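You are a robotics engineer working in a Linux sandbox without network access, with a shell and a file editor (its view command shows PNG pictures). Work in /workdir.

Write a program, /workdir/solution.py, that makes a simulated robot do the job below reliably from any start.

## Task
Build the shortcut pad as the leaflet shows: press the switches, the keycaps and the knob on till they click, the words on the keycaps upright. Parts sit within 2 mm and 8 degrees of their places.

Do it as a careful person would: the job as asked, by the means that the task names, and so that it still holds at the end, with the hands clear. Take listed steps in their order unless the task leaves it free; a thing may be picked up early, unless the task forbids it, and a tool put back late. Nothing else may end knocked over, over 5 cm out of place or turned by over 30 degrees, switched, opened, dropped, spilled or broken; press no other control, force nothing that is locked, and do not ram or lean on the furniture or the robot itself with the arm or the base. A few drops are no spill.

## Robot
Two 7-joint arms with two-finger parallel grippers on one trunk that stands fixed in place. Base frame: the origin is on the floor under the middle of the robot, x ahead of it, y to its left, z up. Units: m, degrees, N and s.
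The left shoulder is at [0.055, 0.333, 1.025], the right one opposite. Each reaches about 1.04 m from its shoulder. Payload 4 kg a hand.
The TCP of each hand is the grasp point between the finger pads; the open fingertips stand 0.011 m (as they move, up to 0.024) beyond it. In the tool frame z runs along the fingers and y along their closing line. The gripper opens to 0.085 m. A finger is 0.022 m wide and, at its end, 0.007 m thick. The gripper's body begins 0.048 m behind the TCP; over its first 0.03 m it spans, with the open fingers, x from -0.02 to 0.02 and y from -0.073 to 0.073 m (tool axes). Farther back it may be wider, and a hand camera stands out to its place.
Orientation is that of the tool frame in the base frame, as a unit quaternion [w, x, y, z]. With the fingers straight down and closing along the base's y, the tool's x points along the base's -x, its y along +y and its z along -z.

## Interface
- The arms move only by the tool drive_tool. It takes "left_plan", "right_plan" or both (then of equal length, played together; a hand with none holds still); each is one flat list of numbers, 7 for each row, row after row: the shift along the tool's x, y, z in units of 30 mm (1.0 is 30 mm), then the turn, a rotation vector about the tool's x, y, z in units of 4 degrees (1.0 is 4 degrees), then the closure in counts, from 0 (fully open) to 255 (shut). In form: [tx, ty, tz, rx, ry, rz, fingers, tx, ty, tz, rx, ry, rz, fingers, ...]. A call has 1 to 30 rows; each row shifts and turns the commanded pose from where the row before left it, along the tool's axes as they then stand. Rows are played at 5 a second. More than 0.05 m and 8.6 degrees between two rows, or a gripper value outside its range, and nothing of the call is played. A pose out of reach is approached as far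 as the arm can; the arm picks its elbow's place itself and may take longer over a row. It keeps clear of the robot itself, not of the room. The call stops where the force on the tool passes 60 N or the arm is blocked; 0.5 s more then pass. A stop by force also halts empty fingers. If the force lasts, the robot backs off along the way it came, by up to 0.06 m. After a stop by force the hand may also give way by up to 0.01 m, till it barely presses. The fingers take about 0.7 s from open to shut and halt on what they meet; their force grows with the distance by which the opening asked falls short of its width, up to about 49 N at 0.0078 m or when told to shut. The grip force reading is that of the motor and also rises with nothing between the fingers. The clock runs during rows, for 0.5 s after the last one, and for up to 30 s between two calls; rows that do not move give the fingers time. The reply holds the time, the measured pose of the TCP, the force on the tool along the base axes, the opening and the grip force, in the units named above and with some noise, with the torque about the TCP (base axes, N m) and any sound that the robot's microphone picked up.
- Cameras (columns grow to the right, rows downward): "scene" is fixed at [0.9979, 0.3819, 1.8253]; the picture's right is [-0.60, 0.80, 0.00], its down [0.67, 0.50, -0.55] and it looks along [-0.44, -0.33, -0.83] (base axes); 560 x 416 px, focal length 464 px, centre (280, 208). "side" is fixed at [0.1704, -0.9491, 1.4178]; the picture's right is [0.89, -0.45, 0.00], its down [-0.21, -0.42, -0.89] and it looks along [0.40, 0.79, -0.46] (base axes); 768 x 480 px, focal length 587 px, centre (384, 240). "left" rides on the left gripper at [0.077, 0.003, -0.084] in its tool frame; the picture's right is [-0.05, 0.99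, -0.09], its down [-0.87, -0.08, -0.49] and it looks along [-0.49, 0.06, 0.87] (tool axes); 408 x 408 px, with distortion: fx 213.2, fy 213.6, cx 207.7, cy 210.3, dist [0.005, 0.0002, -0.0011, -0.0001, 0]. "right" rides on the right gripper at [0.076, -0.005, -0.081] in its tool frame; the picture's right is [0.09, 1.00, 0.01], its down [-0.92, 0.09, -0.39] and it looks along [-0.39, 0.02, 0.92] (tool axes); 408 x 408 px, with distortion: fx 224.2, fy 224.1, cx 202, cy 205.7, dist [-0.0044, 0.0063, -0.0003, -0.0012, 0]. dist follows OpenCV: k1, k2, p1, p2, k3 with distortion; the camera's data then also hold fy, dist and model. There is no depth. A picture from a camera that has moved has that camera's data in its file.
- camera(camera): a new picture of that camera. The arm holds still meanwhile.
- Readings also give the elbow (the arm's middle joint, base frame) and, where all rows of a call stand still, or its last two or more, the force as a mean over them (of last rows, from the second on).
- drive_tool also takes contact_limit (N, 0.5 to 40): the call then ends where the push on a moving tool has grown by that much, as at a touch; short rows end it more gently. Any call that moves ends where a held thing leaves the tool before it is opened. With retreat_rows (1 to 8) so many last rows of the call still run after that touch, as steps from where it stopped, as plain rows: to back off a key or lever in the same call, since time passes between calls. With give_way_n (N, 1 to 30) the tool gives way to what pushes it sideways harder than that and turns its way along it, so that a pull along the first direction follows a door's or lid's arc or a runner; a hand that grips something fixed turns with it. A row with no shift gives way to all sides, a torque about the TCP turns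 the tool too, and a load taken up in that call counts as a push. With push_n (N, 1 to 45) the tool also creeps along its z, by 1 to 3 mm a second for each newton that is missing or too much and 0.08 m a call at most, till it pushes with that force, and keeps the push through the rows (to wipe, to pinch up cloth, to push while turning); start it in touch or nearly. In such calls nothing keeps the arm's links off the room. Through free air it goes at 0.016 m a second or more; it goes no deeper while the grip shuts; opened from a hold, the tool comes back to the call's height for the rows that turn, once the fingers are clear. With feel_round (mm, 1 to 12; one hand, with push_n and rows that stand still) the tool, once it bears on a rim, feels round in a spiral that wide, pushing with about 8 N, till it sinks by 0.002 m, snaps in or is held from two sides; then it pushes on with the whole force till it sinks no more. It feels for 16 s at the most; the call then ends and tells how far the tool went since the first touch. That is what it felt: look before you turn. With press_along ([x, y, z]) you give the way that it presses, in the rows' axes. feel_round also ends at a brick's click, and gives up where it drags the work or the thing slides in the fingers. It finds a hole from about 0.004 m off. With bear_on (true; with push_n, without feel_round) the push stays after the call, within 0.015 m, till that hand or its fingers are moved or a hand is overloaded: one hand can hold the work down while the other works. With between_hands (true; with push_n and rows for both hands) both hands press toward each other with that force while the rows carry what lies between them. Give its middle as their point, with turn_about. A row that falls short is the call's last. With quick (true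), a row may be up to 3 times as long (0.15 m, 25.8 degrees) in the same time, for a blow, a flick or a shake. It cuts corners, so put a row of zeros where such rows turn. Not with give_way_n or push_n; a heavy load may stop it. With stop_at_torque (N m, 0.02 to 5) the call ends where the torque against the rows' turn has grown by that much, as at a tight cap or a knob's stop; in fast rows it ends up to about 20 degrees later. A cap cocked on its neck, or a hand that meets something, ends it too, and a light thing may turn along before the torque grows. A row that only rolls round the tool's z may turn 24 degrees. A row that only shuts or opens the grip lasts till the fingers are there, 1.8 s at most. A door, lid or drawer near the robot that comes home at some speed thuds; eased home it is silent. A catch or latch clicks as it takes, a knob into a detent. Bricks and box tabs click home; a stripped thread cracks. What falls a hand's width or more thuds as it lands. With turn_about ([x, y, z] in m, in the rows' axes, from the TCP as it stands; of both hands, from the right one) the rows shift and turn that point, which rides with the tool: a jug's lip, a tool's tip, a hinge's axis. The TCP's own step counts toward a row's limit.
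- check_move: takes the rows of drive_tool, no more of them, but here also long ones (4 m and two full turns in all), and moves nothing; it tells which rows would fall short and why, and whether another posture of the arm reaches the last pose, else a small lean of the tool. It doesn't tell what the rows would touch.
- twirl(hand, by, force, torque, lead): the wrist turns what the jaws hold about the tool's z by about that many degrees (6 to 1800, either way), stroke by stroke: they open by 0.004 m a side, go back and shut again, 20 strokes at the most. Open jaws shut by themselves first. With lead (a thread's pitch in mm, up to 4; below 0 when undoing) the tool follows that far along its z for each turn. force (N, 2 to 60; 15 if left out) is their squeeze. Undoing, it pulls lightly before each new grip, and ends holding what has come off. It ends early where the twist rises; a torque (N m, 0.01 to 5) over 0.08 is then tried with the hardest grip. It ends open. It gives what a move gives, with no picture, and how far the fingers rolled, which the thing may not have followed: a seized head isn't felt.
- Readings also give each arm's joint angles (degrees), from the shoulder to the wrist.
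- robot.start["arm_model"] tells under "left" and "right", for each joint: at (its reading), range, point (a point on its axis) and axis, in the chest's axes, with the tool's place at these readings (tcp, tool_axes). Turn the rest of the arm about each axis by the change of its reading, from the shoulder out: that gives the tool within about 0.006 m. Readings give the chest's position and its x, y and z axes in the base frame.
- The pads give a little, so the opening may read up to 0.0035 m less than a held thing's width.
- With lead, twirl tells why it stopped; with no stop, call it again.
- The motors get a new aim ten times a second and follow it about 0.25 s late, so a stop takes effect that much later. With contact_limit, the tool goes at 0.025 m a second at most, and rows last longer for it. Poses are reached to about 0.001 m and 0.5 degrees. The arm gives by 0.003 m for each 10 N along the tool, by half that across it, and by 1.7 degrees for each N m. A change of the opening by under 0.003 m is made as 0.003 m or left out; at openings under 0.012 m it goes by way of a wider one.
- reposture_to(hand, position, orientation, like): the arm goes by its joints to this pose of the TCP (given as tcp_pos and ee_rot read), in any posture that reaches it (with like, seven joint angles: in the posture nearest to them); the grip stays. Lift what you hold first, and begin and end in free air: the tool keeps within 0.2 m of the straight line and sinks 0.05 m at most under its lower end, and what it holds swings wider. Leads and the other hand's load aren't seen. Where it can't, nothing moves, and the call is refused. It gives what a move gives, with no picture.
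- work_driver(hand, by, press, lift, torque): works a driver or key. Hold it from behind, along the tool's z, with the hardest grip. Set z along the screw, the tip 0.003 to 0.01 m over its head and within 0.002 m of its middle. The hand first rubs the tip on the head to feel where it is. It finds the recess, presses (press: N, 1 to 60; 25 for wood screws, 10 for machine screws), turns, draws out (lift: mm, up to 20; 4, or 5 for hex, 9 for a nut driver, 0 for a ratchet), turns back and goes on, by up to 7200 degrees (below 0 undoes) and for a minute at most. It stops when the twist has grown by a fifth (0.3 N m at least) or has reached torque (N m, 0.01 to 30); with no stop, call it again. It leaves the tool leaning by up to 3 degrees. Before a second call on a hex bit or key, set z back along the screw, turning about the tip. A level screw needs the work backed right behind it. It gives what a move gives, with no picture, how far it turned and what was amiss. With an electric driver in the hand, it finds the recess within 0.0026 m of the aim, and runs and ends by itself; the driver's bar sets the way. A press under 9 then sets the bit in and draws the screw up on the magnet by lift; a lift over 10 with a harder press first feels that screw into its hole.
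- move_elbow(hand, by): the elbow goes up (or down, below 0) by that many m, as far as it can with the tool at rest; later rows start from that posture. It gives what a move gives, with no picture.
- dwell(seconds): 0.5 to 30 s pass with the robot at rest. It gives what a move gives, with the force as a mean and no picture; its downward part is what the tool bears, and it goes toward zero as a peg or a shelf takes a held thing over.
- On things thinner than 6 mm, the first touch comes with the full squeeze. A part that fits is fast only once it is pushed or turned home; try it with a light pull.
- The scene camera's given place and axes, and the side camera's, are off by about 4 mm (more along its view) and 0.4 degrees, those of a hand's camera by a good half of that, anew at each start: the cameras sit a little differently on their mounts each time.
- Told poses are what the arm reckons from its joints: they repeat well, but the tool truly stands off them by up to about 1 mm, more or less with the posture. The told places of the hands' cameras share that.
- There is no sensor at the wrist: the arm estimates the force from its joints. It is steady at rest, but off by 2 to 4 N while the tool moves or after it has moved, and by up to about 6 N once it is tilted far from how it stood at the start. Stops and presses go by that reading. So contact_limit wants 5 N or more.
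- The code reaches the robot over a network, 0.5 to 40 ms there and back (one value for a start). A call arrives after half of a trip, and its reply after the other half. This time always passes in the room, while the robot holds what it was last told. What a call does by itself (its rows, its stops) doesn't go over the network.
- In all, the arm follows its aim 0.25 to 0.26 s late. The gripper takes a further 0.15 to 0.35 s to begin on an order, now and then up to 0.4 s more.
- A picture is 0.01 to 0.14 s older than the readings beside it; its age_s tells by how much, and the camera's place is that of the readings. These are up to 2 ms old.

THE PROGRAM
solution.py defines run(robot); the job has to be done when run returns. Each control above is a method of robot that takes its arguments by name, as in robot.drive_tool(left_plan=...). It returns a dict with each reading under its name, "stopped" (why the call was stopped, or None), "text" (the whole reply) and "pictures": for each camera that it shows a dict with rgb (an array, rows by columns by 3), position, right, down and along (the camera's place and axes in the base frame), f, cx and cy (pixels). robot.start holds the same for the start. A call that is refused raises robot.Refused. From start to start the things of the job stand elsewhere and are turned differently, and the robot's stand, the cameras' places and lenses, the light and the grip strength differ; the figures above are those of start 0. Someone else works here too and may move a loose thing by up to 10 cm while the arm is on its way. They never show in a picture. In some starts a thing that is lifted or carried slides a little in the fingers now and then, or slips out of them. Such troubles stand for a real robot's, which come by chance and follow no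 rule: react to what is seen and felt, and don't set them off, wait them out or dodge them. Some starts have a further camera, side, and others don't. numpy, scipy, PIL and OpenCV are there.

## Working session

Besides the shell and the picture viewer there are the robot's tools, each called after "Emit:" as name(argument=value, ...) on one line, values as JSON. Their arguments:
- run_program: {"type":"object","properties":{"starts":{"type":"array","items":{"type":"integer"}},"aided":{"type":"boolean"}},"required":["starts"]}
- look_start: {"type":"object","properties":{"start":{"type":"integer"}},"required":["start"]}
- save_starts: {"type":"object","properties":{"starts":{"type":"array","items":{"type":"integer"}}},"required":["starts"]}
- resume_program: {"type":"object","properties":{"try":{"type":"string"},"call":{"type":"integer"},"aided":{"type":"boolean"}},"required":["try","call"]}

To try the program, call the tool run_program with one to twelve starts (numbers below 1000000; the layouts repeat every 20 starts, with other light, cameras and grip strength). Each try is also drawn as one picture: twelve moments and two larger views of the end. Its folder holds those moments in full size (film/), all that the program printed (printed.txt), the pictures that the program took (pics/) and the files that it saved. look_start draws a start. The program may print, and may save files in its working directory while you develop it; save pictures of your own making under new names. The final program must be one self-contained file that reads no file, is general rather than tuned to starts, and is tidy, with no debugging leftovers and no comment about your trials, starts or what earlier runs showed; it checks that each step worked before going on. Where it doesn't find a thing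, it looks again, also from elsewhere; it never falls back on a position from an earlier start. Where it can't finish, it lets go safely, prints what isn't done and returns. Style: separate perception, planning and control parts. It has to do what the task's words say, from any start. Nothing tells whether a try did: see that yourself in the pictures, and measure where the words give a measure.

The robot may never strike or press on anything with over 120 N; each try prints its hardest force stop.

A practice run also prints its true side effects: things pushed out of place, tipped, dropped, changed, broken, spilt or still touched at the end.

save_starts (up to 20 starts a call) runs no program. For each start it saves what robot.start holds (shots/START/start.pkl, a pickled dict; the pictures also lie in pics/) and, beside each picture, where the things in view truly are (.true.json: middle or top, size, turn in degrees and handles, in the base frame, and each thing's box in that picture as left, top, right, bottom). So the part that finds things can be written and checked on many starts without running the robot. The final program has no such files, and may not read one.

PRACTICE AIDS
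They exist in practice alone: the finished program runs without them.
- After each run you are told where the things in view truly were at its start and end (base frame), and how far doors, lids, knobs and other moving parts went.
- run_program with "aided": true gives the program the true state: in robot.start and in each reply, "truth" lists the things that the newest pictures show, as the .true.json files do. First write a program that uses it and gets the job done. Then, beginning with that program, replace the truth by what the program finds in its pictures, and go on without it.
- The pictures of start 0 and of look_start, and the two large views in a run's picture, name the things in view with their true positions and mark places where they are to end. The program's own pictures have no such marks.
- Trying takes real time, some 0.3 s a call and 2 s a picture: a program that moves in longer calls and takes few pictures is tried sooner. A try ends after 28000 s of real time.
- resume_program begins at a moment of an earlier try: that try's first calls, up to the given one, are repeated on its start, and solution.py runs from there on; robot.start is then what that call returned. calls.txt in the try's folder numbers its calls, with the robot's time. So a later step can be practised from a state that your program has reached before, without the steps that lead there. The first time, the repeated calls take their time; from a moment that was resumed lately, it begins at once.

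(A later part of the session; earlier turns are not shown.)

Emit:
run_program(starts=[1100,2101,3102,4103,5104,6105,7106,8107,9108,10109,11110,12111], aided=false)

```text
start 1100: the program ran to its end; ended at 562 s after 374 calls; force stops 0; side effects: none; picture: runs/029_start1100/film.png
truly, at the start (base frame, m): shortcut pad case middle [0.582, 0.119, 0.875], turned -79.0 degrees; key switch middle [0.66, -0.029, 0.872], turned -116.0 degrees; key switch middle [0.65, -0.086, 0.872], turned -177.0 degrees; key switch middle [0.677, -0.125, 0.872], turned -42.0 degrees; key switch middle [0.612, -0.074, 0.872], turned -35.0 degrees; key switch middle [0.586, -0.099, 0.872], turned -81.0 degrees; key switch middle [0.622, -0.155, 0.872], turned -106.0 degrees; blue keycap middle [0.566, 0.458, 0.869], turned -102.0 degrees; green keycap middle [0.631, 0.371, 0.869], turned 143.0 degrees; yellow keycap middle [0.567, 0.397, 0.869], turned -88.0 degrees; white keycap middle [0.582, 0.361, 0.869], turned -41.0 degrees; red keycap middle [0.621, 0.423, 0.869], turned 100.0 degrees; purple keycap middle [0.538, 0.426, 0.869], turned 147.0 degrees; volume knob middle [0.613, 0.329, 0.872], turned 114.0 degrees; keycap tray middle [0.599, 0.391, 0.874], turned -64.0 degrees; switch tray middle [0.638, -0.086, 0.875], turned -75.0 degrees
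truly, at the end (base frame, m): shortcut pad case middle [0.587, 0.119, 0.875], turned -79.0 degrees; key switch middle [0.601, 0.145, 0.882], turned -169.0 degrees; key switch middle [0.594, 0.181, 0.882], turned -169.0 degrees; key switch middle [0.608, 0.109, 0.882], turned 11.0 degrees; key switch middle [0.557, 0.174, 0.882], turned -78.0 degrees; key switch middle [0.564, 0.138, 0.882], turned -79.0 degrees; key switch middle [0.571, 0.101, 0.882], turned 101.0 degrees; blue keycap middle [0.594, 0.181, 0.893], turned -80.0 degrees; green keycap middle [0.601, 0.145, 0.893], turned -79.0 degrees; yellow keycap middle [0.608, 0.109, 0.893], turned -79.0 degrees; white keycap middle [0.557, 0.174, 0.893], turned -79.0 degrees; red keycap middle [0.564, 0.138, 0.893], turned -79.0 degrees; purple keycap middle [0.571, 0.101, 0.893], turned -79.0 degrees; volume knob middle [0.598, 0.06, 0.89], turned 121.0 degrees; shortcut pad leaflet middle [0.679, -0.429, 1.001], turned -83.0 degrees; keycap tray middle [0.599, 0.391, 0.874], turned -64.0 degrees

start 2101: the program ran to its end; ended at 566 s after 362 calls; force stops 0; side effects: none; picture: runs/029_start2101/film.png
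truly, at the start (base frame, m): shortcut pad case middle [0.647, 0.02, 0.866], turned -67.0 degrees; key switch middle [0.711, -0.162, 0.863], turned -173.0 degrees; key switch middle [0.727, -0.195, 0.863], turned 7.0 degrees; key switch middle [0.723, -0.261, 0.863], turned 14.0 degrees; key switch middle [0.654, -0.171, 0.863], turned -173.0 degrees; key switch middle [0.67, -0.224, 0.863], turned -23.0 degrees; key switch middle [0.664, -0.262, 0.863], turned -25.0 degrees; blue keycap middle [0.539, 0.235, 0.859], turned 117.0 degrees; green keycap middle [0.509, 0.332, 0.859], turned -119.0 degrees; yellow keycap middle [0.558, 0.29, 0.859], turned 82.0 degrees; white keycap middle [0.582, 0.32, 0.859], turned -133.0 degrees; red keycap middle [0.579, 0.246, 0.859], turned 155.0 degrees; purple keycap middle [0.524, 0.268, 0.859], turned -26.0 degrees; volume knob middle [0.57, 0.196, 0.862], turned 63.0 degrees; keycap tray middle [0.559, 0.247, 0.864], turned -72.0 degrees; switch tray middle [0.694, -0.199, 0.865], turned -70.0 degrees
truly, at the end (base frame, m): shortcut pad case middle [0.656, 0.015, 0.866], turned -69.0 degrees; key switch middle [0.665, 0.043, 0.873], turned 111.0 degrees; key switch middle [0.63, 0.029, 0.873], turned 21.0 degrees; key switch middle [0.644, -0.005, 0.873], turned -159.0 degrees; key switch middle [0.678, 0.008, 0.873], turned -159.0 degrees; key switch middle [0.651, 0.077, 0.873], turned -68.0 degrees; key switch middle [0.617, 0.064, 0.873], turned -159.0 degrees; blue keycap middle [0.651, 0.077, 0.883], turned -68.0 degrees; green keycap middle [0.665, 0.043, 0.883], turned -69.0 degrees; yellow keycap middle [0.678, 0.008, 0.883], turned -68.0 degrees; white keycap middle [0.617, 0.064, 0.883], turned -69.0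 degrees; red keycap middle [0.63, 0.029, 0.883], turned -69.0 degrees; purple keycap middle [0.644, -0.005, 0.883], turned -68.0 degrees; volume knob middle [0.678, -0.041, 0.881], turned -6.0 degrees
truly, parts that move: hot air gun trigger slides from 0 (shut) to 9 (open) mm: -0 at the start, -0 to -0 on the way, -0 at the end

start 3102: the program ran to its end; ended at 564 s after 383 calls; force stops 0; side effects: none; picture: runs/029_start3102/film.png
truly, at the start (base frame, m): shortcut pad case middle [0.627, 0.136, 0.869], turned -76.0 degrees; key switch middle [0.705, -0.019, 0.865], turned -82.0 degrees; key switch middle [0.712, -0.07, 0.865], turned -82.0 degrees; key switch middle [0.72, -0.122, 0.865], turned -82.0 degrees; key switch middle [0.658, -0.026, 0.865], turned -82.0 degrees; key switch middle [0.665, -0.077, 0.865], turned -82.0 degrees; key switch middle [0.672, -0.129, 0.865], turned -82.0 degrees; blue keycap middle [0.566, 0.397, 0.862], turned -76.0 degrees; green keycap middle [0.602, 0.457, 0.862], turned -76.0 degrees; yellow keycap middle [0.579, 0.35, 0.862], turned -76.0 degrees; white keycap middle [0.626, 0.362, 0.862], turned -76.0 degrees; red keycap middle [0.614, 0.409, 0.862], turned -76.0 degrees; purple keycap middle [0.554, 0.445, 0.862], turned -76.0 degrees; volume knob middle [0.618, 0.304, 0.865], turned -76.0 degrees; keycap tray middle [0.6, 0.375, 0.868], turned -76.0 degrees; shortcut pad leaflet middle [0.782, -0.414, 0.979], turned -77.0 degrees
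truly, at the end (base frame, m): shortcut pad case middle [0.627, 0.133, 0.869], turned -75.0 degrees; key switch middle [0.639, 0.16, 0.876], turned -75.0 degrees; key switch middle [0.649, 0.124, 0.876], turned -75.0 degrees; key switch middle [0.613, 0.115, 0.876], turned -75.0 degrees; key switch middle [0.63, 0.196, 0.876], turned -75.0 degrees; key switch middle [0.594, 0.187, 0.876], turned -75.0 degrees; key switch middle [0.603, 0.151, 0.876], turned -75.0 degrees; blue keycap middle [0.63, 0.196, 0.886], turned -75.0 degrees; green keycap middle [0.639, 0.16, 0.886], turned -75.0 degrees; yellow keycap middle [0.649, 0.124, 0.886], turned -75.0 degrees; white keycap middle [0.594, 0.187, 0.886], turned -75.0 degrees; red keycap middle [0.603, 0.151, 0.886], turned -75.0 degrees; purple keycap middle [0.613, 0.115, 0.886], turned -75.0 degrees; volume knob middle [0.642, 0.075, 0.883], turned -61.0 degrees; keycap tray middle [0.6, 0.375, 0.868], turned -76.0 degrees

start 4103: the program ran to its end; ended at 689 s after 470 calls; force stops 0; side effects: none; picture: runs/029_start4103/film.png
truly, at the start (base frame, m): shortcut pad case middle [0.63, -0.137, 0.875], turned -92.0 degrees; key switch middle [0.648, -0.351, 0.872], turned -150.0 degrees; key switch middle [0.639, -0.387, 0.872], turned 34.0 degrees; key switch middle [0.589, -0.43, 0.872], turned -5.0 degrees; key switch middle [0.613, -0.321, 0.872], turned 80.0 degrees; key switch middle [0.589, -0.366, 0.872], turned 48.0 degrees; key switch middle [0.543, -0.398, 0.872], turned -145.0 degrees; blue keycap middle [0.726, 0.174, 0.869], turned -29.0 degrees; green keycap middle [0.661, 0.126, 0.869], turned 46.0 degrees; yellow keycap middle [0.674, 0.081, 0.869], turned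 32.0 degrees; white keycap middle [0.714, 0.122, 0.869], turned -67.0 degrees; red keycap middle [0.671, 0.183, 0.869], turned 5.0 degrees; purple keycap middle [0.724, 0.089, 0.869], turned 107.0 degrees; volume knob middle [0.671, 0.015, 0.872], turned -144.0 degrees; switch tray middle [0.612, -0.369, 0.875], turned -123.0 degrees; keycap tray middle [0.694, 0.085, 0.875], turned -97.0 degrees
truly, at the end (base frame, m): shortcut pad case middle [0.629, -0.14, 0.875], turned -91.0 degrees; key switch middle [0.611, -0.08, 0.882], turned -91.0 degrees; key switch middle [0.611, -0.117, 0.882], turned -1.0 degrees; key switch middle [0.61, -0.154, 0.882], turned -91.0 degrees; key switch middle [0.647, -0.155, 0.882], turned 89.0 degrees; key switch middle [0.648, -0.081, 0.882], turned 89.0 degrees; key switch middle [0.647, -0.118, 0.882], turned -91.0 degrees; blue keycap middle [0.648, -0.081, 0.892], turned -91.0 degrees; green keycap middle [0.647, -0.118, 0.892], turned -91.0 degrees; yellow keycap middle [0.647, -0.155, 0.892], turned -91.0 degrees; white keycap middle [0.611, -0.08, 0.892], turned -91.0 degrees; red keycap middle [0.611, -0.117, 0.892], turned -91.0 degrees; purple keycap middle [0.61, -0.154, 0.892], turned -90.0 degrees; volume knob middle [0.627, -0.2, 0.89], turned -171.0 degrees; switch tray middle [0.612, -0.369, 0.875], turned -123.0 degrees; shortcut pad leaflet middle [0.552, -0.712, 0.983], turned -98.0 degrees

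start 5104: the program ran to its end; ended at 718 s after 421 calls; force stops 0; side effects: none; picture: runs/029_start5104/film.png
truly, at the start (base frame, m): shortcut pad case middle [0.513, -0.049, 0.877], turned -108.0 degrees; key switch middle [0.571, -0.21, 0.874], turned -135.0 degrees; key switch middle [0.547, -0.245, 0.874], turned 34.0 degrees; key switch middle [0.569, -0.328, 0.874], turned -114.0 degrees; key switch middle [0.503, -0.225, 0.874], turned 45.0 degrees; key switch middle [0.523, -0.279, 0.874], turned 159.0 degrees; key switch middle [0.508, -0.31, 0.874], turned -94.0 degrees; blue keycap middle [0.631, 0.253, 0.87], turned -56.0 degrees; green keycap middle [0.635, 0.133, 0.87], turned -158.0 degrees; yellow keycap middle [0.576, 0.205, 0.87], turned 150.0 degrees; white keycap middle [0.548, 0.167, 0.87], turned 53.0 degrees; red keycap middle [0.612, 0.195, 0.87], turned -85.0 degrees; purple keycap middle [0.574, 0.249, 0.87], turned 88.0 degrees; volume knob middle [0.562, 0.084, 0.873], turned 116.0 degrees; switch tray middle [0.543, -0.262, 0.877], turned -86.0 degrees; keycap tray middle [0.598, 0.166, 0.876], turned -99.0 degrees
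truly, at the end (base frame, m): shortcut pad case middle [0.492, -0.034, 0.877], turned -105.0 degrees; key switch middle [0.48, -0.007, 0.884], turned -16.0 degrees; key switch middle [0.49, 0.029, 0.884], turned 165.0 degrees; key switch middle [0.507, -0.052, 0.884], turned -106.0 degrees; key switch middle [0.471, -0.042, 0.884], turned 75.0 degrees; key switch middle [0.526, 0.02, 0.884], turned 165.0 degrees; key switch middle [0.516, -0.016, 0.884], turned -14.0 degrees; blue keycap middle [0.526, 0.02, 0.894], turned -105.0 degrees; green keycap middle [0.516, -0.016, 0.894], turned -105.0 degrees; yellow keycap middle [0.507, -0.052, 0.894], turned -105.0 degrees; white keycap middle [0.49, 0.029, 0.894], turned -105.0 degrees; red keycap middle [0.48, -0.007, 0.894], turned -105.0 degrees; purple keycap middle [0.471, -0.042, 0.894], turned -104.0 degrees; volume knob middle [0.477, -0.092, 0.891], turned 160.0 degrees; shortcut pad leaflet middle [0.455, -0.591, 0.993], turned -98.0 degrees; switch tray middle [0.543, -0.262, 0.877], turned -86.0 degrees

start 6105: the program ran to its end; ended at 642 s after 422 calls; force stops 0; side effects: none; picture: runs/029_start6105/film.png
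truly, at the start (base frame, m): shortcut pad case middle [0.68, 0.149, 0.873], turned -81.0 degrees; key switch middle [0.714, -0.014, 0.87], turned -130.0 degrees; key switch middle [0.686, -0.065, 0.87], turned 179.0 degrees; key switch middle [0.693, -0.115, 0.87], turned 57.0 degrees; key switch middle [0.658, -0.041, 0.87], turned 84.0 degrees; key switch middle [0.656, -0.098, 0.87], turned 109.0 degrees; key switch middle [0.657, -0.146, 0.87], turned -75.0 degrees; blue keycap middle [0.576, 0.461, 0.866], turned 131.0 degrees; green keycap middle [0.598, 0.428, 0.866], turned -100.0 degrees; yellow keycap middle [0.656, 0.382, 0.866], turned -31.0 degrees; white keycap middle [0.679, 0.416, 0.866], turned 94.0 degrees; red keycap middle [0.608, 0.333, 0.866], turned -17.0 degrees; purple keycap middle [0.665, 0.467, 0.866], turned -60.0 degrees; volume knob middle [0.631, 0.294, 0.869], turned -102.0 degrees; shortcut pad leaflet middle [0.719, -0.407, 0.996], turned -86.0 degrees; keycap tray middle [0.641, 0.386, 0.871], turned -80.0 degrees
truly, at the end (base frame, m): shortcut pad case middle [0.678, 0.149, 0.873], turned -83.0 degrees; key switch middle [0.694, 0.174, 0.88], turned -83.0 degrees; key switch middle [0.698, 0.137, 0.88], turned -173.0 degrees; key switch middle [0.652, 0.206, 0.88], turned 97.0 degrees; key switch middle [0.689, 0.211, 0.88], turned 97.0 degrees; key switch middle [0.657, 0.169, 0.88], turned -172.0 degrees; key switch middle [0.662, 0.133, 0.88], turned 7.0 degrees; blue keycap middle [0.689, 0.211, 0.89], turned -83.0 degrees; green keycap middle [0.694, 0.174, 0.89], turned -82.0 degrees; yellow keycap middle [0.698, 0.137, 0.89], turned -83.0 degrees; white keycap middle [0.652, 0.206, 0.89], turned -82.0 degrees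; red keycap middle [0.657, 0.169, 0.89], turned -83.0 degrees; purple keycap middle [0.662, 0.133, 0.89], turned -83.0 degrees; volume knob middle [0.686, 0.089, 0.888], turned -67.0 degrees
truly, parts that move: hot air gun trigger slides from 0 (shut) to 9 (open) mm: -0 at the start, -0 to -0 on the way, -0 at the end

start 7106: the program ran to its end; ended at 719 s after 488 calls; force stops 0; side effects: none; picture: runs/029_start7106/film.png
truly, at the start (base frame, m): shortcut pad case middle [0.6, -0.121, 0.873], turned -96.0 degrees; key switch middle [0.635, -0.28, 0.87], turned 169.0 degrees; key switch middle [0.608, -0.323, 0.87], turned -100.0 degrees; key switch middle [0.581, -0.4, 0.87], turned -28.0 degrees; key switch middle [0.567, -0.262, 0.87], turned -144.0 degrees; key switch middle [0.557, -0.304, 0.87], turned -171.0 degrees; key switch middle [0.529, -0.35, 0.87], turned 166.0 degrees; blue keycap middle [0.592, 0.107, 0.867], turned 46.0 degrees; green keycap middle [0.673, 0.12, 0.867], turned -52.0 degrees; yellow keycap middle [0.605, 0.179, 0.867], turned 85.0 degrees; white keycap middle [0.654, 0.073, 0.867], turned -161.0 degrees; red keycap middle [0.673, 0.186, 0.867], turned -116.0 degrees; purple keycap middle [0.624, 0.137, 0.867], turned -105.0 degrees; volume knob middle [0.609, 0.04, 0.87], turned 68.0 degrees; keycap tray middle [0.636, 0.106, 0.873], turned -97.0 degrees; switch tray middle [0.574, -0.337, 0.871], turned -119.0 degrees
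truly, at the end (base frame, m): shortcut pad case middle [0.605, -0.126, 0.873], turned -96.0 degrees; key switch middle [0.592, -0.065, 0.88], turned 84.0 degrees; key switch middle [0.622, -0.142, 0.88], turned -96.0 degrees; key switch middle [0.589, -0.101, 0.88], turned -96.0 degrees; key switch middle [0.629, -0.068, 0.88], turned 84.0 degrees; key switch middle [0.625, -0.105, 0.88], turned 174.0 degrees; key switch middle [0.585, -0.138, 0.88], turned 174.0 degrees; blue keycap middle [0.629, -0.068, 0.89], turned -96.0 degrees; green keycap middle [0.625, -0.105, 0.89], turned -96.0 degrees; yellow keycap middle [0.622, -0.142, 0.89], turned -95.0 degrees; white keycap middle [0.592, -0.065, 0.89], turned -96.0 degrees; red keycap middle [0.589, -0.101, 0.89], turned -96.0 degrees; purple keycap middle [0.585, -0.138, 0.89], turned -96.0 degrees; volume knob middle [0.599, -0.186, 0.888], turned 31.0 degrees; shortcut pad leaflet middle [0.482, -0.665, 0.99], turned -102.0 degrees; switch tray middle [0.574, -0.337, 0.871], turned -119.0 degrees

start 8107: the program ran to its end; ended at 582 s after 391 calls; force stops 1, the hardest at 60 N; side effects: none; picture: runs/029_start8107/film.png
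truly, at the start (base frame, m): shortcut pad case middle [0.566, 0.09, 0.882], turned -60.0 degrees; key switch middle [0.612, -0.079, 0.879], turned 117.0 degrees; key switch middle [0.62, -0.122, 0.879], turned -86.0 degrees; key switch middle [0.62, -0.163, 0.879], turned -27.0 degrees; key switch middle [0.566, -0.074, 0.879], turned -145.0 degrees; key switch middle [0.573, -0.105, 0.879], turned 99.0 degrees; key switch middle [0.563, -0.156, 0.879], turned -12.0 degrees; blue keycap middle [0.475, 0.407, 0.876], turned 40.0 degrees; green keycap middle [0.461, 0.319, 0.876], turned 138.0 degrees; yellow keycap middle [0.471, 0.361, 0.876], turned 159.0 degrees; white keycap middle [0.495, 0.333, 0.876], turned 124.0 degrees; red keycap middle [0.4, 0.392, 0.876], turned -62.0 degrees; purple keycap middle [0.418, 0.332, 0.876], turned -17.0 degrees; volume knob middle [0.503, 0.286, 0.879], turned -117.0 degrees; keycap tray middle [0.471, 0.335, 0.882], turned -60.0 degrees; switch tray middle [0.597, -0.117, 0.882], turned -74.0 degrees
truly, at the end (base frame, m): shortcut pad case middle [0.567, 0.09, 0.882], turned -60.0 degrees; key switch middle [0.59, 0.087, 0.889], turned 120.0 degrees; key switch middle [0.553, 0.151, 0.889], turned -60.0 degrees; key switch middle [0.539, 0.101, 0.889], turned 30.0 degrees; key switch middle [0.572, 0.119, 0.889], turned -60.0 degrees; key switch middle [0.521, 0.133, 0.889], turned 120.0 degrees; key switch middle [0.558, 0.069, 0.889], turned 30.0 degrees; blue keycap middle [0.553, 0.151, 0.9], turned -60.0 degrees; green keycap middle [0.572, 0.119, 0.9], turned -60.0 degrees; yellow keycap middle [0.59, 0.087, 0.9], turned -60.0 degrees; white keycap middle [0.521, 0.133, 0.9], turned -60.0 degrees; red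 keycap middle [0.539, 0.101, 0.9], turned -60.0 degrees; purple keycap middle [0.558, 0.069, 0.9], turned -60.0 degrees; volume knob middle [0.597, 0.038, 0.897], turned -173.0 degrees; keycap tray middle [0.471, 0.335, 0.882], turned -60.0 degrees; shortcut pad leaflet middle [0.685, -0.431, 1.002], turned -73.0 degrees
truly, parts that move: hot air gun trigger slides from 0 (shut) to 9 (open) mm: -0 at the start, -0 to -0 on the way, -0 at the end

start 9108: the program ran to its end; ended at 581 s after 379 calls; force stops 0; side effects: none; picture: runs/029_start9108/film.png
truly, at the start (base frame, m): shortcut pad case middle [0.573, -0.033, 0.882], turned -72.0 degrees; key switch middle [0.598, -0.182, 0.878], turned 141.0 degrees; key switch middle [0.627, -0.24, 0.878], turned 60.0 degrees; key switch middle [0.594, -0.279, 0.878], turned -174.0 degrees; key switch middle [0.558, -0.208, 0.878], turned 73.0 degrees; key switch middle [0.569, -0.256, 0.878], turned 64.0 degrees; key switch middle [0.543, -0.307, 0.878], turned 179.0 degrees; blue keycap middle [0.594, 0.238, 0.875], turned 106.0 degrees; green keycap middle [0.551, 0.233, 0.875], turned 79.0 degrees; yellow keycap middle [0.623, 0.192, 0.875], turned -19.0 degrees; white keycap middle [0.564, 0.279, 0.875], turned 46.0 degrees; red keycap middle [0.573, 0.179, 0.875], turned -15.0 degrees; purple keycap middle [0.62, 0.298, 0.875], turned -40.0 degrees; volume knob middle [0.592, 0.139, 0.878], turned -152.0 degrees; keycap tray middle [0.595, 0.217, 0.88], turned -83.0 degrees; switch tray middle [0.588, -0.247, 0.88], turned -92.0 degrees
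truly, at the end (base frame, m): shortcut pad case middle [0.574, -0.033, 0.882], turned -72.0 degrees; key switch middle [0.573, 0.029, 0.889], turned 108.0 degrees; key switch middle [0.584, -0.006, 0.889], turned 107.0 degrees; key switch middle [0.538, 0.018, 0.889], turned -161.0 degrees; key switch middle [0.595, -0.041, 0.889], turned 107.0 degrees; key switch middle [0.549, -0.017, 0.889], turned 108.0 degrees; key switch middle [0.56, -0.052, 0.889], turned 107.0 degrees; blue keycap middle [0.573, 0.029, 0.899], turned -72.0 degrees; green keycap middle [0.584, -0.006, 0.899], turned -72.0 degrees; yellow keycap middle [0.595, -0.041, 0.899], turned -72.0 degrees; white keycap middle [0.538, 0.018, 0.899], turned -72.0 degrees; red keycap middle [0.549, -0.017, 0.899], turned -72.0 degrees; purple keycap middle [0.56, -0.052, 0.899], turned -72.0 degrees; volume knob middle [0.592, -0.091, 0.896], turned -166.0 degrees; shortcut pad leaflet middle [0.599, -0.589, 1.008], turned -92.0 degrees

start 10109: the program ran to its end; ended at 563 s after 380 calls; force stops 0; side effects: none; picture: runs/029_start10109/film.png
truly, at the start (base frame, m): shortcut pad case middle [0.502, -0.108, 0.866], turned -81.0 degrees; key switch middle [0.563, -0.243, 0.863], turned 77.0 degrees; key switch middle [0.542, -0.31, 0.863], turned 28.0 degrees; key switch middle [0.536, -0.37, 0.863], turned 173.0 degrees; key switch middle [0.498, -0.249, 0.863], turned 90.0 degrees; key switch middle [0.506, -0.307, 0.863], turned 91.0 degrees; key switch middle [0.497, -0.344, 0.863], turned 29.0 degrees; blue keycap middle [0.56, 0.23, 0.86], turned -158.0 degrees; green keycap middle [0.509, 0.159, 0.86], turned 6.0 degrees; yellow keycap middle [0.568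, 0.113, 0.86], turned -33.0 degrees; white keycap middle [0.505, 0.118, 0.86], turned 171.0 degrees; red keycap middle [0.509, 0.206, 0.86], turned 109.0 degrees; purple keycap middle [0.55, 0.188, 0.86], turned 16.0 degrees; volume knob middle [0.567, 0.052, 0.863], turned 28.0 degrees; keycap tray middle [0.546, 0.144, 0.866], turned -77.0 degrees; switch tray middle [0.531, -0.306, 0.865], turned -86.0 degrees
truly, at the end (base frame, m): shortcut pad case middle [0.502, -0.109, 0.866], turned -81.0 degrees; key switch middle [0.486, -0.125, 0.873], turned 99.0 degrees; key switch middle [0.474, -0.052, 0.873], turned 9.0 degrees; key switch middle [0.48, -0.089, 0.873], turned 100.0 degrees; key switch middle [0.51, -0.046, 0.873], turned 10.0 degrees; key switch middle [0.516, -0.083, 0.873], turned 99.0 degrees; key switch middle [0.522, -0.119, 0.873], turned 10.0 degrees; blue keycap middle [0.51, -0.046, 0.884], turned -81.0 degrees; green keycap middle [0.516, -0.083, 0.884], turned -81.0 degrees; yellow keycap middle [0.522, -0.119, 0.884], turned -81.0 degrees; white keycap middle [0.474, -0.052, 0.884], turned -81.0 degrees; red keycap middle [0.48, -0.089, 0.884], turned -80.0 degrees; purple keycap middle [0.486, -0.125, 0.884], turned -81.0 degrees; volume knob middle [0.511, -0.168, 0.881], turned 7.0 degrees; shortcut pad leaflet middle [0.499, -0.647, 0.99], turned -97.0 degrees; switch tray middle [0.531, -0.306, 0.865], turned -86.0 degrees

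start 11110: the program ran to its end; ended at 548 s after 376 calls; force stops 0; side effects: none; picture: runs/029_start11110/film.png
truly, at the start (base frame, m): shortcut pad case middle [0.546, -0.067, 0.869], turned -74.0 degrees; key switch middle [0.62, -0.22, 0.865], turned -40.0 degrees; key switch middle [0.601, -0.269, 0.865], turned -136.0 degrees; key switch middle [0.596, -0.322, 0.865], turned 4.0 degrees; key switch middle [0.545, -0.215, 0.865], turned -98.0 degrees; key switch middle [0.54, -0.273, 0.865], turned -83.0 degrees; key switch middle [0.553, -0.315, 0.865], turned 61.0 degrees; blue keycap middle [0.57, 0.197, 0.862], turned -27.0 degrees; green keycap middle [0.527, 0.245, 0.862], turned -83.0 degrees; yellow keycap middle [0.57, 0.253, 0.862], turned 65.0 degrees; white keycap middle [0.596, 0.171, 0.862], turned 152.0 degrees; red keycap middle [0.517, 0.193, 0.862], turned -112.0 degrees; purple keycap middle [0.552, 0.145, 0.862], turned -36.0 degrees; volume knob middle [0.556, 0.092, 0.865], turned -97.0 degrees; keycap tray middle [0.567, 0.175, 0.867], turned -86.0 degrees; switch tray middle [0.587, -0.281, 0.867], turned -89.0 degrees
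truly, at the end (base frame, m): shortcut pad case middle [0.547, -0.072, 0.869], turned -74.0 degrees; key switch middle [0.569, -0.081, 0.876], turned -74.0 degrees; key switch middle [0.533, -0.091, 0.876], turned -163.0 degrees; key switch middle [0.513, -0.02, 0.876], turned 16.0 degrees; key switch middle [0.548, -0.01, 0.876], turned -164.0 degrees; key switch middle [0.558, -0.045, 0.876], turned -74.0 degrees; key switch middle [0.523, -0.055, 0.876], turned 106.0 degrees; blue keycap middle [0.548, -0.01, 0.886], turned -74.0 degrees; green keycap middle [0.558, -0.045, 0.886], turned -74.0 degrees; yellow keycap middle [0.569, -0.081, 0.886], turned -74.0 degrees; white keycap middle [0.513, -0.02, 0.886], turned -74.0 degrees; red keycap middle [0.523, -0.055, 0.886], turned -74.0 degrees; purple keycap middle [0.533, -0.091, 0.886], turned -74.0 degrees; volume knob middle [0.564, -0.13, 0.883], turned -111.0 degrees; shortcut pad leaflet middle [0.616, -0.626, 0.992], turned -88.0 degrees

start 12111: the program ran to its end; ended at 577 s after 382 calls; force stops 0; side effects: none; picture: runs/029_start12111/film.png
truly, at the start (base frame, m): shortcut pad case middle [0.667, -0.127, 0.881], turned -112.0 degrees; key switch middle [0.619, -0.3, 0.878], turned 119.0 degrees; key switch middle [0.629, -0.337, 0.878], turned -145.0 degrees; key switch middle [0.606, -0.375, 0.878], turned -115.0 degrees; key switch middle [0.581, -0.291, 0.878], turned 74.0 degrees; key switch middle [0.571, -0.34, 0.878], turned -4.0 degrees; key switch middle [0.57, -0.371, 0.878], turned -103.0 degrees; blue keycap middle [0.632, 0.158, 0.874], turned 116.0 degrees; green keycap middle [0.629, 0.237, 0.874], turned 144.0 degrees; yellow keycap middle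 [0.579, 0.246, 0.874], turned -167.0 degrees; white keycap middle [0.664, 0.119, 0.874], turned 149.0 degrees; red keycap middle [0.598, 0.097, 0.874], turned -41.0 degrees; purple keycap middle [0.58, 0.17, 0.874], turned -97.0 degrees; volume knob middle [0.641, 0.082, 0.877], turned 72.0 degrees; keycap tray middle [0.626, 0.139, 0.879], turned -78.0 degrees; sleeved wire on its holder middle [0.819, -0.001, 0.875], turned -42.0 degrees
truly, at the end (base frame, m): shortcut pad case middle [0.667, -0.127, 0.881], turned -112.0 degrees; key switch middle [0.706, -0.078, 0.888], turned 158.0 degrees; key switch middle [0.679, -0.146, 0.888], turned 158.0 degrees; key switch middle [0.672, -0.064, 0.888], turned -22.0 degrees; key switch middle [0.658, -0.098, 0.888], turned 68.0 degrees; key switch middle [0.692, -0.112, 0.888], turned -112.0 degrees; key switch middle [0.644, -0.133, 0.888], turned 158.0 degrees; blue keycap middle [0.706, -0.078, 0.898], turned -112.0 degrees; green keycap middle [0.692, -0.112, 0.898], turned -112.0 degrees; yellow keycap middle [0.679, -0.146, 0.898], turned -112.0 degrees; white keycap middle [0.672, -0.064, 0.898], turned -112.0 degrees; red keycap middle [0.658, -0.098, 0.898], turned -112.0 degrees; purple keycap middle [0.644, -0.133, 0.898], turned -112.0 degrees; volume knob middle [0.645, -0.182, 0.896], turned 20.0 degrees; shortcut pad leaflet middle [0.554, -0.646, 0.992], turned -94.0 degrees; switch tray middle [0.6, -0.333, 0.881], turned -107.0 degrees
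```

```bash
cd /workdir && cp -r src src_bak_029; python3 lg.py '029*' 12 | cut -c1-620
```

```text
== 9_start10109 R R R R R-8 R L L-8 L L-8 L L L END pics 68 real 736
== 29_start1100 R16 R8 R-8 R8 R8f R-23 L L L L L L L END pics 66 real 754
== 9_start11110 R-8f Rf R R Rf R L L L L L L L8 END pics 66 real 735
   STEP blue keycap #30 t224 ; nothing at [ 0.631 -0.21   0.867] #30 ; survey left False ; untwist r [9,-4,25,82,2,102,-3] [-17,-3,1,81,0,102,0] off 1 0.7mm ; untwist l [43,29,-22,49,11,104,-7] [52,28,-2,49,1,103,0] off 2 0.2mm ; 7  [101.3,-18.5,-0.5] ; fit_case #36 [544.8,-70.1,871.4,-74.4,-2.0,0.1,-0.7,0.2,-0.1,-0.1] [1. 1. 1. 1. 1. 1.] ; plan L 0 turn 180 seat floor 4.5 cost 0.1+0.0 ; held [ 0.3 27.8] 0.02 ; 7  [-0.4,0.6,9.2] ; 20  [-0.4,0.7,9.1] ; 32  [-0.5,0.5,7.6] snap 
== 9_start12111 R8 R Rf R16 R R-8f L16 L16 L23 L16 R8R8 R16 R8 END pics 68 real 828
   STEP blue keycap #30 t233 ; nothing at [ 0.789 -0.464  0.88 ] #30 ; survey left False ; untwist l [44,29,-21,49,10,104,-6] [53,28,0,50,0,103,0] off 0 0.6mm ; 7  [99.2,-6.8,4.8] ; fit_case #36 [667.1,-126.6,885.2,-112.2,-3.8,-0.9,0.7,-0.1,0.2,-0.1] [1.   0.   1.   1.   1.   0.98] ; plan L 16 turn 270 seat floor 4.5 cost 1.5+0.0 ; held [-3.  28.7] 0.02 ; 7  [-0.0,0.8,9.9] ; 20  [0.1,1.5,9.8] ; 32  [0.4,1.9,9.6] pop ; 45  [-0.2,1.0,8.9] snap,snap the arm was blocked 
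== 29_start2101 R8 R8 R8 R-8 R8f R-16f L-8 L L8 L L L L8 END pics 65 real 778
== 29_start3102 L8L8 L16f R16R16f R16f R8f R8f L L L L L L Lf END pics 70 real 764
== 29_start4103 R Rf R Rf R Rf L8L24>RR R16 R16 L8L8 L8 R-16R-16 R8 END pics 94 real 887
   STEP blue keycap #30 t236 ; nothing at [ 0.653 -0.398  0.876] #30 ; survey left False ; untwist l [40,30,-28,48,14,105,-9] [52,28,-1,49,1,104,0] off 1 0.5mm ; 7  [101.2,-7.7,2.9] ; fit_case #36 [628.3,-140.1,878.6,-91.3,-1.0,-2.6,-0.4,-0.1,0.0,-0.0] [1. 1. 1. 1. 1. 1.] ; plan L 8 turn 270 seat floor 4.5 cost 1.1+0.0 ; held [ 2.5 29.1] 0.0199 ; TROUBLE #46 t321 something is in the way on the plate ; 7  [-254.2,72.0,-15.5] ; EXAM #52 0.97 [-314,90,-10] 5 0.97 [-314,90,-9] 0 ; plan L 24 turn 225 SHELF end 28 floor 3.8 cost 3.3+0.0 ...
== 29_start5104 Rf R-16f R-8f RR-12>Rff Rf Rf L L L L8 L L L END pics 81 real 1001
   STEP switch #23 t196 ; plan R 0 turn 0 seat floor 4.5 cost 0.1+0.0 ; held [ 0.5 31.5] 0.0147 ; 7  [-0.1,0.1,1.3] ; 10 F3 [-1.1,2.9,-1.5]  ; 7  [250.4,136.3,-12.6] ; EXAM #30 0.93 [189,119,-9] 0 0.76 [152,136,-7] 74 ; plan R -12 turn 315 SHELF floor 5.5 cost 1.4+0.1 ; held [ 1.3 27.3] 0.0168 ; 7  [115.9,49.8,3.8] ; EXAM #36 0.96 [56,31,7] 0 0.82 [62,38,13] 89 ; plan R 0 turn 0 seat floor 20.0 cost 0.1+0.0 ...
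== 29_start6105 L8L8f L16 L16 L16f L16f R-23R-29f L-23 L L L L L L8f END pics 70 real 890
== 29_start7106 RR>R-35>R R R Rf R-8 R L L8 L-16 L L8 L8 RR END pics 93 real 982
   STEP switch #1 t32 ; 7  [99.9,-17.7,1.4] ; fit_case #6 [600.0,-121.3,876.3,-96.2,0.1,4.2,-1.5,-0.0,-0.1,0.3] [0.95 0.99 1.   0.97 0.97 0.97] ; survey right False ; wall (-102,-0.068) ; plan R 0 turn 270 seat floor 4.5 cost 0.4+0.0 ; held [-3.7 33. ] 0.0148 ; TROUBLE #12 t87 the part slipped in the fingers ; EXAM #18 0.88 [-8,19,11] 104 0.61 [-144,2,-3] 141 ; EXAM #23 0.88 [-8,20,10] 95 0.80 [-7,19,9] 110 ; plan R 0 turn 90 SHELF floor 22.1 cost 10.4+0.0 ; held [ 0.  28.3] 0.0164 ...
   STEP blue keycap #54 t360 ; nothing at [ 0.671 -0.389  0.872] #54 ; nothing at [ 0.597 -0.407  0.872] #55 ; survey left False ; untwist r [3,-4,20,82,1,102,-2] [-15,-3,4,81,0,102,0] off 4 0.4mm ; untwist l [38,31,-35,48,18,105,-11] [52,28,-2,49,1,103,0] off 2 0.7mm ; 7  [99.4,-6.8,3.6] ; fit_case #61 [600.3,-121.1,876.8,-96.0,-0.5,-1.8,-2.1,-0.1,-0.3,0.0] [1.   0.98 1.   1.   1.   1.  ] ; plan L 0 turn 90 seat floor 4.5 cost 1.8+2.1 ; held [-7.7 27.7] 0.0199 ; 7  [0.6,0.2,9.3] ; 20  [0.6,0.4,9.2] ...
== 29_start8107 R8 R8 R8 Rf R-8 Rf L L L L L L-8 L END pics 66 real 801
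== 29_start9108 Rf Rf Rf Rf Rf R-16 L L L L L L L8 END pics 66 real 836
   STEP blue keycap #30 t229 ; nothing at [ 0.642 -0.245  0.881] #30 ; survey left False ; untwist r [4,-4,21,82,1,102,-1] [-15,-3,4,82,0,102,0] off 4 0.7mm ; untwist l [31,26,-36,57,15,102,-11] [50,22,-1,58,0,100,0] off 1 0.6mm ; 7  [99.0,-18.9,-0.0] ; fit_case #36 [574.0,-32.2,885.2,-72.5,-3.7,-2.5,7.2,0.1,0.1,-0.3] [1.   1.   1.   0.94 1.   1.  ] ; plan L 0 turn 90 seat floor 4.5 cost 0.3+0.0 ; held [ 0.8 27.9] 0.02 ; 7  [0.2,0.3,9.6] ; 20  [0.5,0.6,9.5] ; 32  [0.7,1.0,8.2] ...
```

```bash
cd /workdir && grep -c 'pop\|blocked' runs/0[12]*/printed.txt | grep -v ':0'; grep -B6 -A3 'passed its limit' runs/029_start8107/printed.txt | cut -c1-150; echo; grep -B3 -A2 'in the way' runs/029_start4103/printed.txt | cut -c1-150; awk '$2>300 && $2<324' runs/029_start4103/calls.txt | tr '\n' ';' | sed 's/ s drive_tool//g' | cut -c1-600; echo; python3 - <<'EOF'
import re,glob,collections,numpy as np
# force at which snap came, and lateral drift
R=collections.defaultdict(list)
for f in glob.glob('/workdir/runs/02[4-9]*/printed.txt'):
    kind=None
    for l in open(f):
        if l.startswith('STEP'): kind='cap' if 'keycap' in l else l.split()[1]
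        m=re.search(r'plan \w pitch (-?\d+)',l)
        if m: pitch=abs(int(m[1]))
        m=re.match(r'\s+press (\d+) (F3)? ?(\[.*?\])(.*)',l)
        if m and 'snap' in m[4]: p=eval(m[3]); R[kind,int(m[1])].append((np.hypot(p[0],p[1]),p[2],pitch))
for k in sorted(R): a=np.array(R[k]); print(k,len(a),'drift med/max',np.median(a[:,0]).round(1),a[:,0].max().round(1),'z',np.percentile(a[:,1],[0,50,100]).round(1))
EOF
```

```text
runs/018_start30/printed.txt:1
runs/022_start41/printed.txt:1
runs/024_start23/printed.txt:3
runs/029_start12111/printed.txt:5
runs/029_start2101/printed.txt:1
     press 32  [0.2, 0.2, 6.4] heard: snap
STEP knob #63 t530
   plan L pitch 0 turn 180 seat floor 4.5 cost 0.1+0.0
     held [ 0.3 29.1] 0.0268
     press 7  [-0.2, -0.2, 5.4]
     press 20  [0.1, 0.0, 3.0]
     press 32  [2.9, 0.6, -4.5] stopped in row 5 (left hand): the force on the tool passed its limit at 60 N (the readings are from after the stop)
     press 7  [0.1, -0.2, 20.1]
     press 20  [0.2, -0.2, 20.0]
     press 32  [0.2, -0.1, 19.8]

  fit_case #36 [628.3, -140.1, 878.6, -91.3, -1.0, -2.6, -0.4, -0.1, 0.0, -0.0] [1. 1. 1. 1. 1. 1.]
   plan L pitch 8 turn 270 seat floor 4.5 cost 1.1+0.0
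     held [ 2.5 29.1] 0.0199
  TROUBLE #46 t321 something is in the way on the plate
blue keycap: something is in the way on the plate
     press 7  [-254.2, 72.0, -15.5]
   EXAM #52 0.97 [-314, 90, -10] 5 0.97 [-314, 90, -9] 0
215 303.4;216 303.4 s camera;217 305.6;218 307.1;219 309.7;220 310.4;221 311.8;222 312.9;223 316.0;224 316.9;225 318.7;226 318.7 s camera;227 320.4;228 321.4;

('cap', 7) 5 drift med/max 0.4 1.0 z [7.7 7.9 8.3]
('cap', 20) 81 drift med/max 0.4 3.2 z [6.5 8.  9.7]
('cap', 32) 61 drift med/max 0.5 3.1 z [5.8 8.  8.9]
('cap', 45) 57 drift med/max 0.5 7.6 z [-1.9  7.9  9. ]
('knob', 20) 9 drift med/max 0.8 1.2 z [-1.3  2.4  2.9]
('knob', 32) 12 drift med/max 1.1 11.5 z [-4.3  2.6 21. ]
('knob', 45) 11 drift med/max 1.4 5.5 z [-4.5  2.4 19.2]
('switch', 7) 33 drift med/max 0.4 1.6 z [-5.7 -5.1 -2.6]
('switch', 10) 89 drift med/max 0.6 4.2 z [-5.9 -5.1 -2.3]
('switch', 20) 86 drift med/max 0.4 4.6 z [-7.  -5.2 -3. ]
```

```bash
cd /workdir && for f in 024_start23 029_start12111 029_start2101; do echo == $f; grep -B5 'pop\|blocked' runs/$f/printed.txt | grep -v held | sed 's/stopped in row.*hand): //; s/ floor.*//; s/, /,/g' | tr -s ' ' | tr '\n' ';' | cut -c1-1100; echo; done; echo KNOBS; for f in runs/02[49]*/printed.txt; do awk '/STEP knob/,/END/' $f | grep 'plan\|press [0-9]' | sed 's/stopped in row.*hand): //; s/ turn.*//; s/, /,/g; s/press//; s/heard: //; s/the left went.*\|the right went.*//;s/plan//' | tr -s ' ' | tr '\n' ';' | cut -c1-230; echo; done
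```

```text
== 024_start23
 plan L pitch 23 turn 270 seat; press 7 [-0.4,0.3,9.0]; press 20 [0.9,2.9,8.8]; press 32 [2.2,5.1,8.4]; press 45 [3.0,7.0,-1.9] heard: snap the arm was blocked (hand on something outside);--; plan L pitch 29 turn 180 seat; press 7 [0.3,0.6,9.2]; press 20 [0.8,0.9,9.1]; press 32 [1.1,1.3,8.8]; press 45 [2.0,3.5,-1.1] heard: snap the arm was blocked (hand on something outside);--; plan L pitch 23 turn 270 seat; press 7 [0.6,0.9,8.7]; press 20 [1.1,1.8,8.6]; press 32 [2.3,3.6,8.0]; press 45 [3.0,5.5,-1.2] the arm was blocked (hand on something outside);

== 029_start12111
 fit_case #36 [667.1,-126.6,885.2,-112.2,-3.8,-0.9,0.7,-0.1,0.2,-0.1] [1. 0. 1. 1. 1. 0.98]; plan L pitch 16 turn 270 seat; press 7 [-0.0,0.8,9.9]; press 20 [0.1,1.5,9.8]; press 32 [0.4,1.9,9.6] heard: pop; press 45 [-0.2,1.0,8.9] heard: snap,snap the arm was blocked;STEP green keycap #48 t331; plan L pitch 16 turn 270 seat; press 7 [-0.3,0.6,10.0]; press 20 [-0.2,0.7,9.8]; press 32 [0.3,0.3,8.9] heard: pop,snap;--;STEP yellow keycap #51 t372; plan L pitch 23 turn 270 seat; press 7 [0.9,0.1,10.2]; press 20 [0.8,0.2,10.0]; press 32 [1.0,0.5,9.7] heard: pop; press 45 [0.5,-0.1,9.0] heard: snap,snap the arm was blocked;

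== 029_start2101
 plan L pitch 8 turn 180 seat; press 7 [-0.1,-0.0,4.2]; press 20 [0.4,0.5,3.9]; press 32 [1.4,1.1,3.6]; press 45 [0.9,0.9,3.0] heard: snap the arm was blocked;

KNOBS
 R pitch 0; 7 [-0.6,0.4,4.8]; 20 [-0.8,0.9,2.1] snap;

 L pitch 0; 7 [-0.4,0.5,10.6]; 10 F3 [-0.6,0.4,3.5] ; 20 [-0.7,0.8,3.2]; 32 [-1.0,0.5,2.2] snap;

 L pitch 0; 7 [-0.4,0.3,3.6]; 20 [-0.5,0.6,3.4]; 32 [-0.2,1.4,-0.9]; 7 [-0.5,0.8,20.4]; 20 [-0.5,0.8,20.2]; 32 [-0.6,0.7,20.0]; 45 [-0.5,0.5,19.2] snap;

 L pitch 8; 7 [-0.5,0.3,4.1]; 20 [-0.2,1.3,3.7]; 32 [0.3,2.2,3.5]; 45 [0.8,5.4,-0.6] snap;

 L pitch 0; 7 [-0.7,-0.3,5.4]; 20 [-0.2,0.1,4.1]; 32 [-0.0,1.9,-5.4]; 7 [-0.7,-0.2,20.4]; 20 [-0.5,0.0,20.0]; 32 [-0.1,-0.1,19.2] snap;

 R pitch 8; 7 [-0.2,0.7,3.6]; 20 [-0.8,2.1,2.4]; 32 [-0.7,3.5,-4.3] snap;

 R pitch 8; 7 [-0.5,-0.5,4.4]; 20 [-0.8,-0.6,2.9] snap;

 R pitch 0; 7 [-0.8,0.0,3.7]; 20 [-1.1,-0.1,2.5] snap;

 L pitch 0; 7 [-0.5,-0.1,4.1]; 20 [-0.5,0.1,3.8]; 32 [-0.7,0.2,2.8] snap;

 L pitch 8; 7 [-0.3,0.4,10.6]; 10 F3 [0.2,0.2,3.8] ; 20 [0.3,0.6,3.6]; 32 [-0.3,0.6,2.5] snap;

 L pitch 8; 7 [-0.2,-0.2,4.5]; 20 [0.2,0.2,3.9]; 32 [1.6,2.7,2.8] snap;

 L pitch 8; 7 [-0.3,-0.1,3.8]; 20 [0.8,0.9,3.4]; 32 [1.7,1.4,3.2]; 45 [2.6,1.7,2.5] snap;

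 L pitch 0; 7 [-0.1,-0.1,3.7]; 20 [-0.5,0.2,2.4] snap;

 L pitch 0; 7 [0.3,0.3,6.2]; 20 [1.1,1.1,3.6]; 32 [2.6,3.1,3.3]; 45 [2.6,4.1,-4.5] snap;

 L pitch 8; 7 [-0.6,0.4,3.6]; 20 [0.4,0.4,-1.3] snap;

 R pitch 8; 7 [-0.5,0.1,3.9]; 20 [-0.8,-0.0,2.7] snap;

 L pitch 8; 7 [-0.1,-0.0,4.2]; 20 [0.4,0.5,3.9]; 32 [1.4,1.1,3.6]; 45 [0.9,0.9,3.0] snap the arm was blocked;

 L pitch 0; 7 [-0.8,0.0,10.5]; 10 F3 [-0.7,-0.3,3.7] ; 20 [-0.8,-0.0,3.4]; 32 [-1.0,0.1,2.1] snap;

 R pitch 8; 7 [-0.6,0.3,3.4]; 20 [-0.8,0.4,3.2]; 32 [-1.2,1.3,0.6]; 45 [-1.0,2.1,-4.4] snap;

 L pitch 0; 7 [0.3,0.2,4.0]; 20 [1.0,1.6,3.5]; 32 [1.2,2.1,2.6] snap;

 L pitch 8; 7 [0.3,0.2,11.2]; 10 F3 [-0.6,-3.5,4.2] ; 20 [-0.4,-3.0,3.8]; 32 [-0.4,-2.7,3.6]; 45 [-0.9,-2.0,0.1] snap;

 R pitch 0; R pitch 0; 7 [-0.9,0.1,3.6]; 20 [-1.1,0.2,3.4]; 32 [-1.1,0.2,3.3]; 45 [-1.1,-0.0,2.4] snap;

 L pitch 0; 7 [-0.2,-0.2,5.4]; 20 [0.1,0.0,3.0]; 32 [2.9,0.6,-4.5] the force on the tool passed its limit at 60 N (the readings are from after the stop); 7 [0.1,-0.2,20.1]; 20 [0.2,-0.2,20.0]; 32 [0.2,-0.1,19.8]; 45 [-0.3,-0.2,18.

 L pitch 8; 7 [-0.3,0.2,5.8]; 20 [1.5,0.2,-1.6]; 7 [10.7,0.6,22.0]; 20 [10.7,0.6,21.9]; 32 [11.4,1.5,21.0] snap;
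```

```bash
cd /workdir && awk '/STEP green/,/STEP red/' runs/029_start12111/printed.txt | cut -c1-160; grep -h 'heard' runs/0[12]*/printed.txt | sed 's/.*heard: //; s/ stopped.*//; s/ the .*//' | sort | uniq -c | sort -rn | head -12; grep -h '>> t.*snap' runs/02[4-9]*/printed.txt | wc -l; grep -B4 'pop' runs/018_start30/printed.txt runs/022_start41/printed.txt | cut -c1-140 | head -12
```

```text
STEP green keycap #48 t331
   plan L pitch 16 turn 270 seat floor 4.5 cost 1.7+0.3
     held [-2.4 28.8] 0.02
     press 7  [-0.3, 0.6, 10.0]
     press 20  [-0.2, 0.7, 9.8]
     press 32  [0.3, 0.3, 8.9] heard: pop, snap
     >> t368 heard: snap
STEP yellow keycap #51 t372
   plan L pitch 23 turn 270 seat floor 4.5 cost 2.2+1.2
     held [-8.  27.6] 0.02
     press 7  [0.9, 0.1, 10.2]
     press 20  [0.8, 0.2, 10.0]
     press 32  [1.0, 0.5, 9.7] heard: pop
     press 45  [0.5, -0.1, 9.0] heard: snap, snap stopped in row 5 (left hand): the arm was blocked
STEP white keycap #54 t409
   plan L pitch 16 turn 270 seat floor 4.5 cost 1.1+0.1
     held [-2.8 29.6] 0.02
     press 7  [0.2, 0.6, 9.7]
     press 20  [0.3, 0.7, 9.5]
     press 32  [0.3, 0.8, 9.4]
     press 45  [0.2, 0.9, 7.9] heard: snap
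STEP red keycap #57 t449
    923 snap
     11 snap hardest press of base, trunk or arm so far: 44 N
      7 snap', 'stopped in row 5 (right hand): it sank and bears again, or is held from two sides;
      6 snap']
      3 pop
      2 thud, thud
      2 snap, snap
      2 snap', 'stopped in row 5 (left hand): it sank and bears again, or is held from two sides;
      1 thud, thud, thud
      1 pop, snap
4
runs/018_start30/printed.txt-     press 7  [0.7, 0.2, 9.5]
runs/018_start30/printed.txt-     press 20  [0.6, 0.3, 9.3]
runs/018_start30/printed.txt-     press 32  [0.8, 0.5, 8.5]
runs/018_start30/printed.txt-     press 43  [2.0, 0.4, 1.8] heard: snap
runs/018_start30/printed.txt:     >> t369 heard: pop
```

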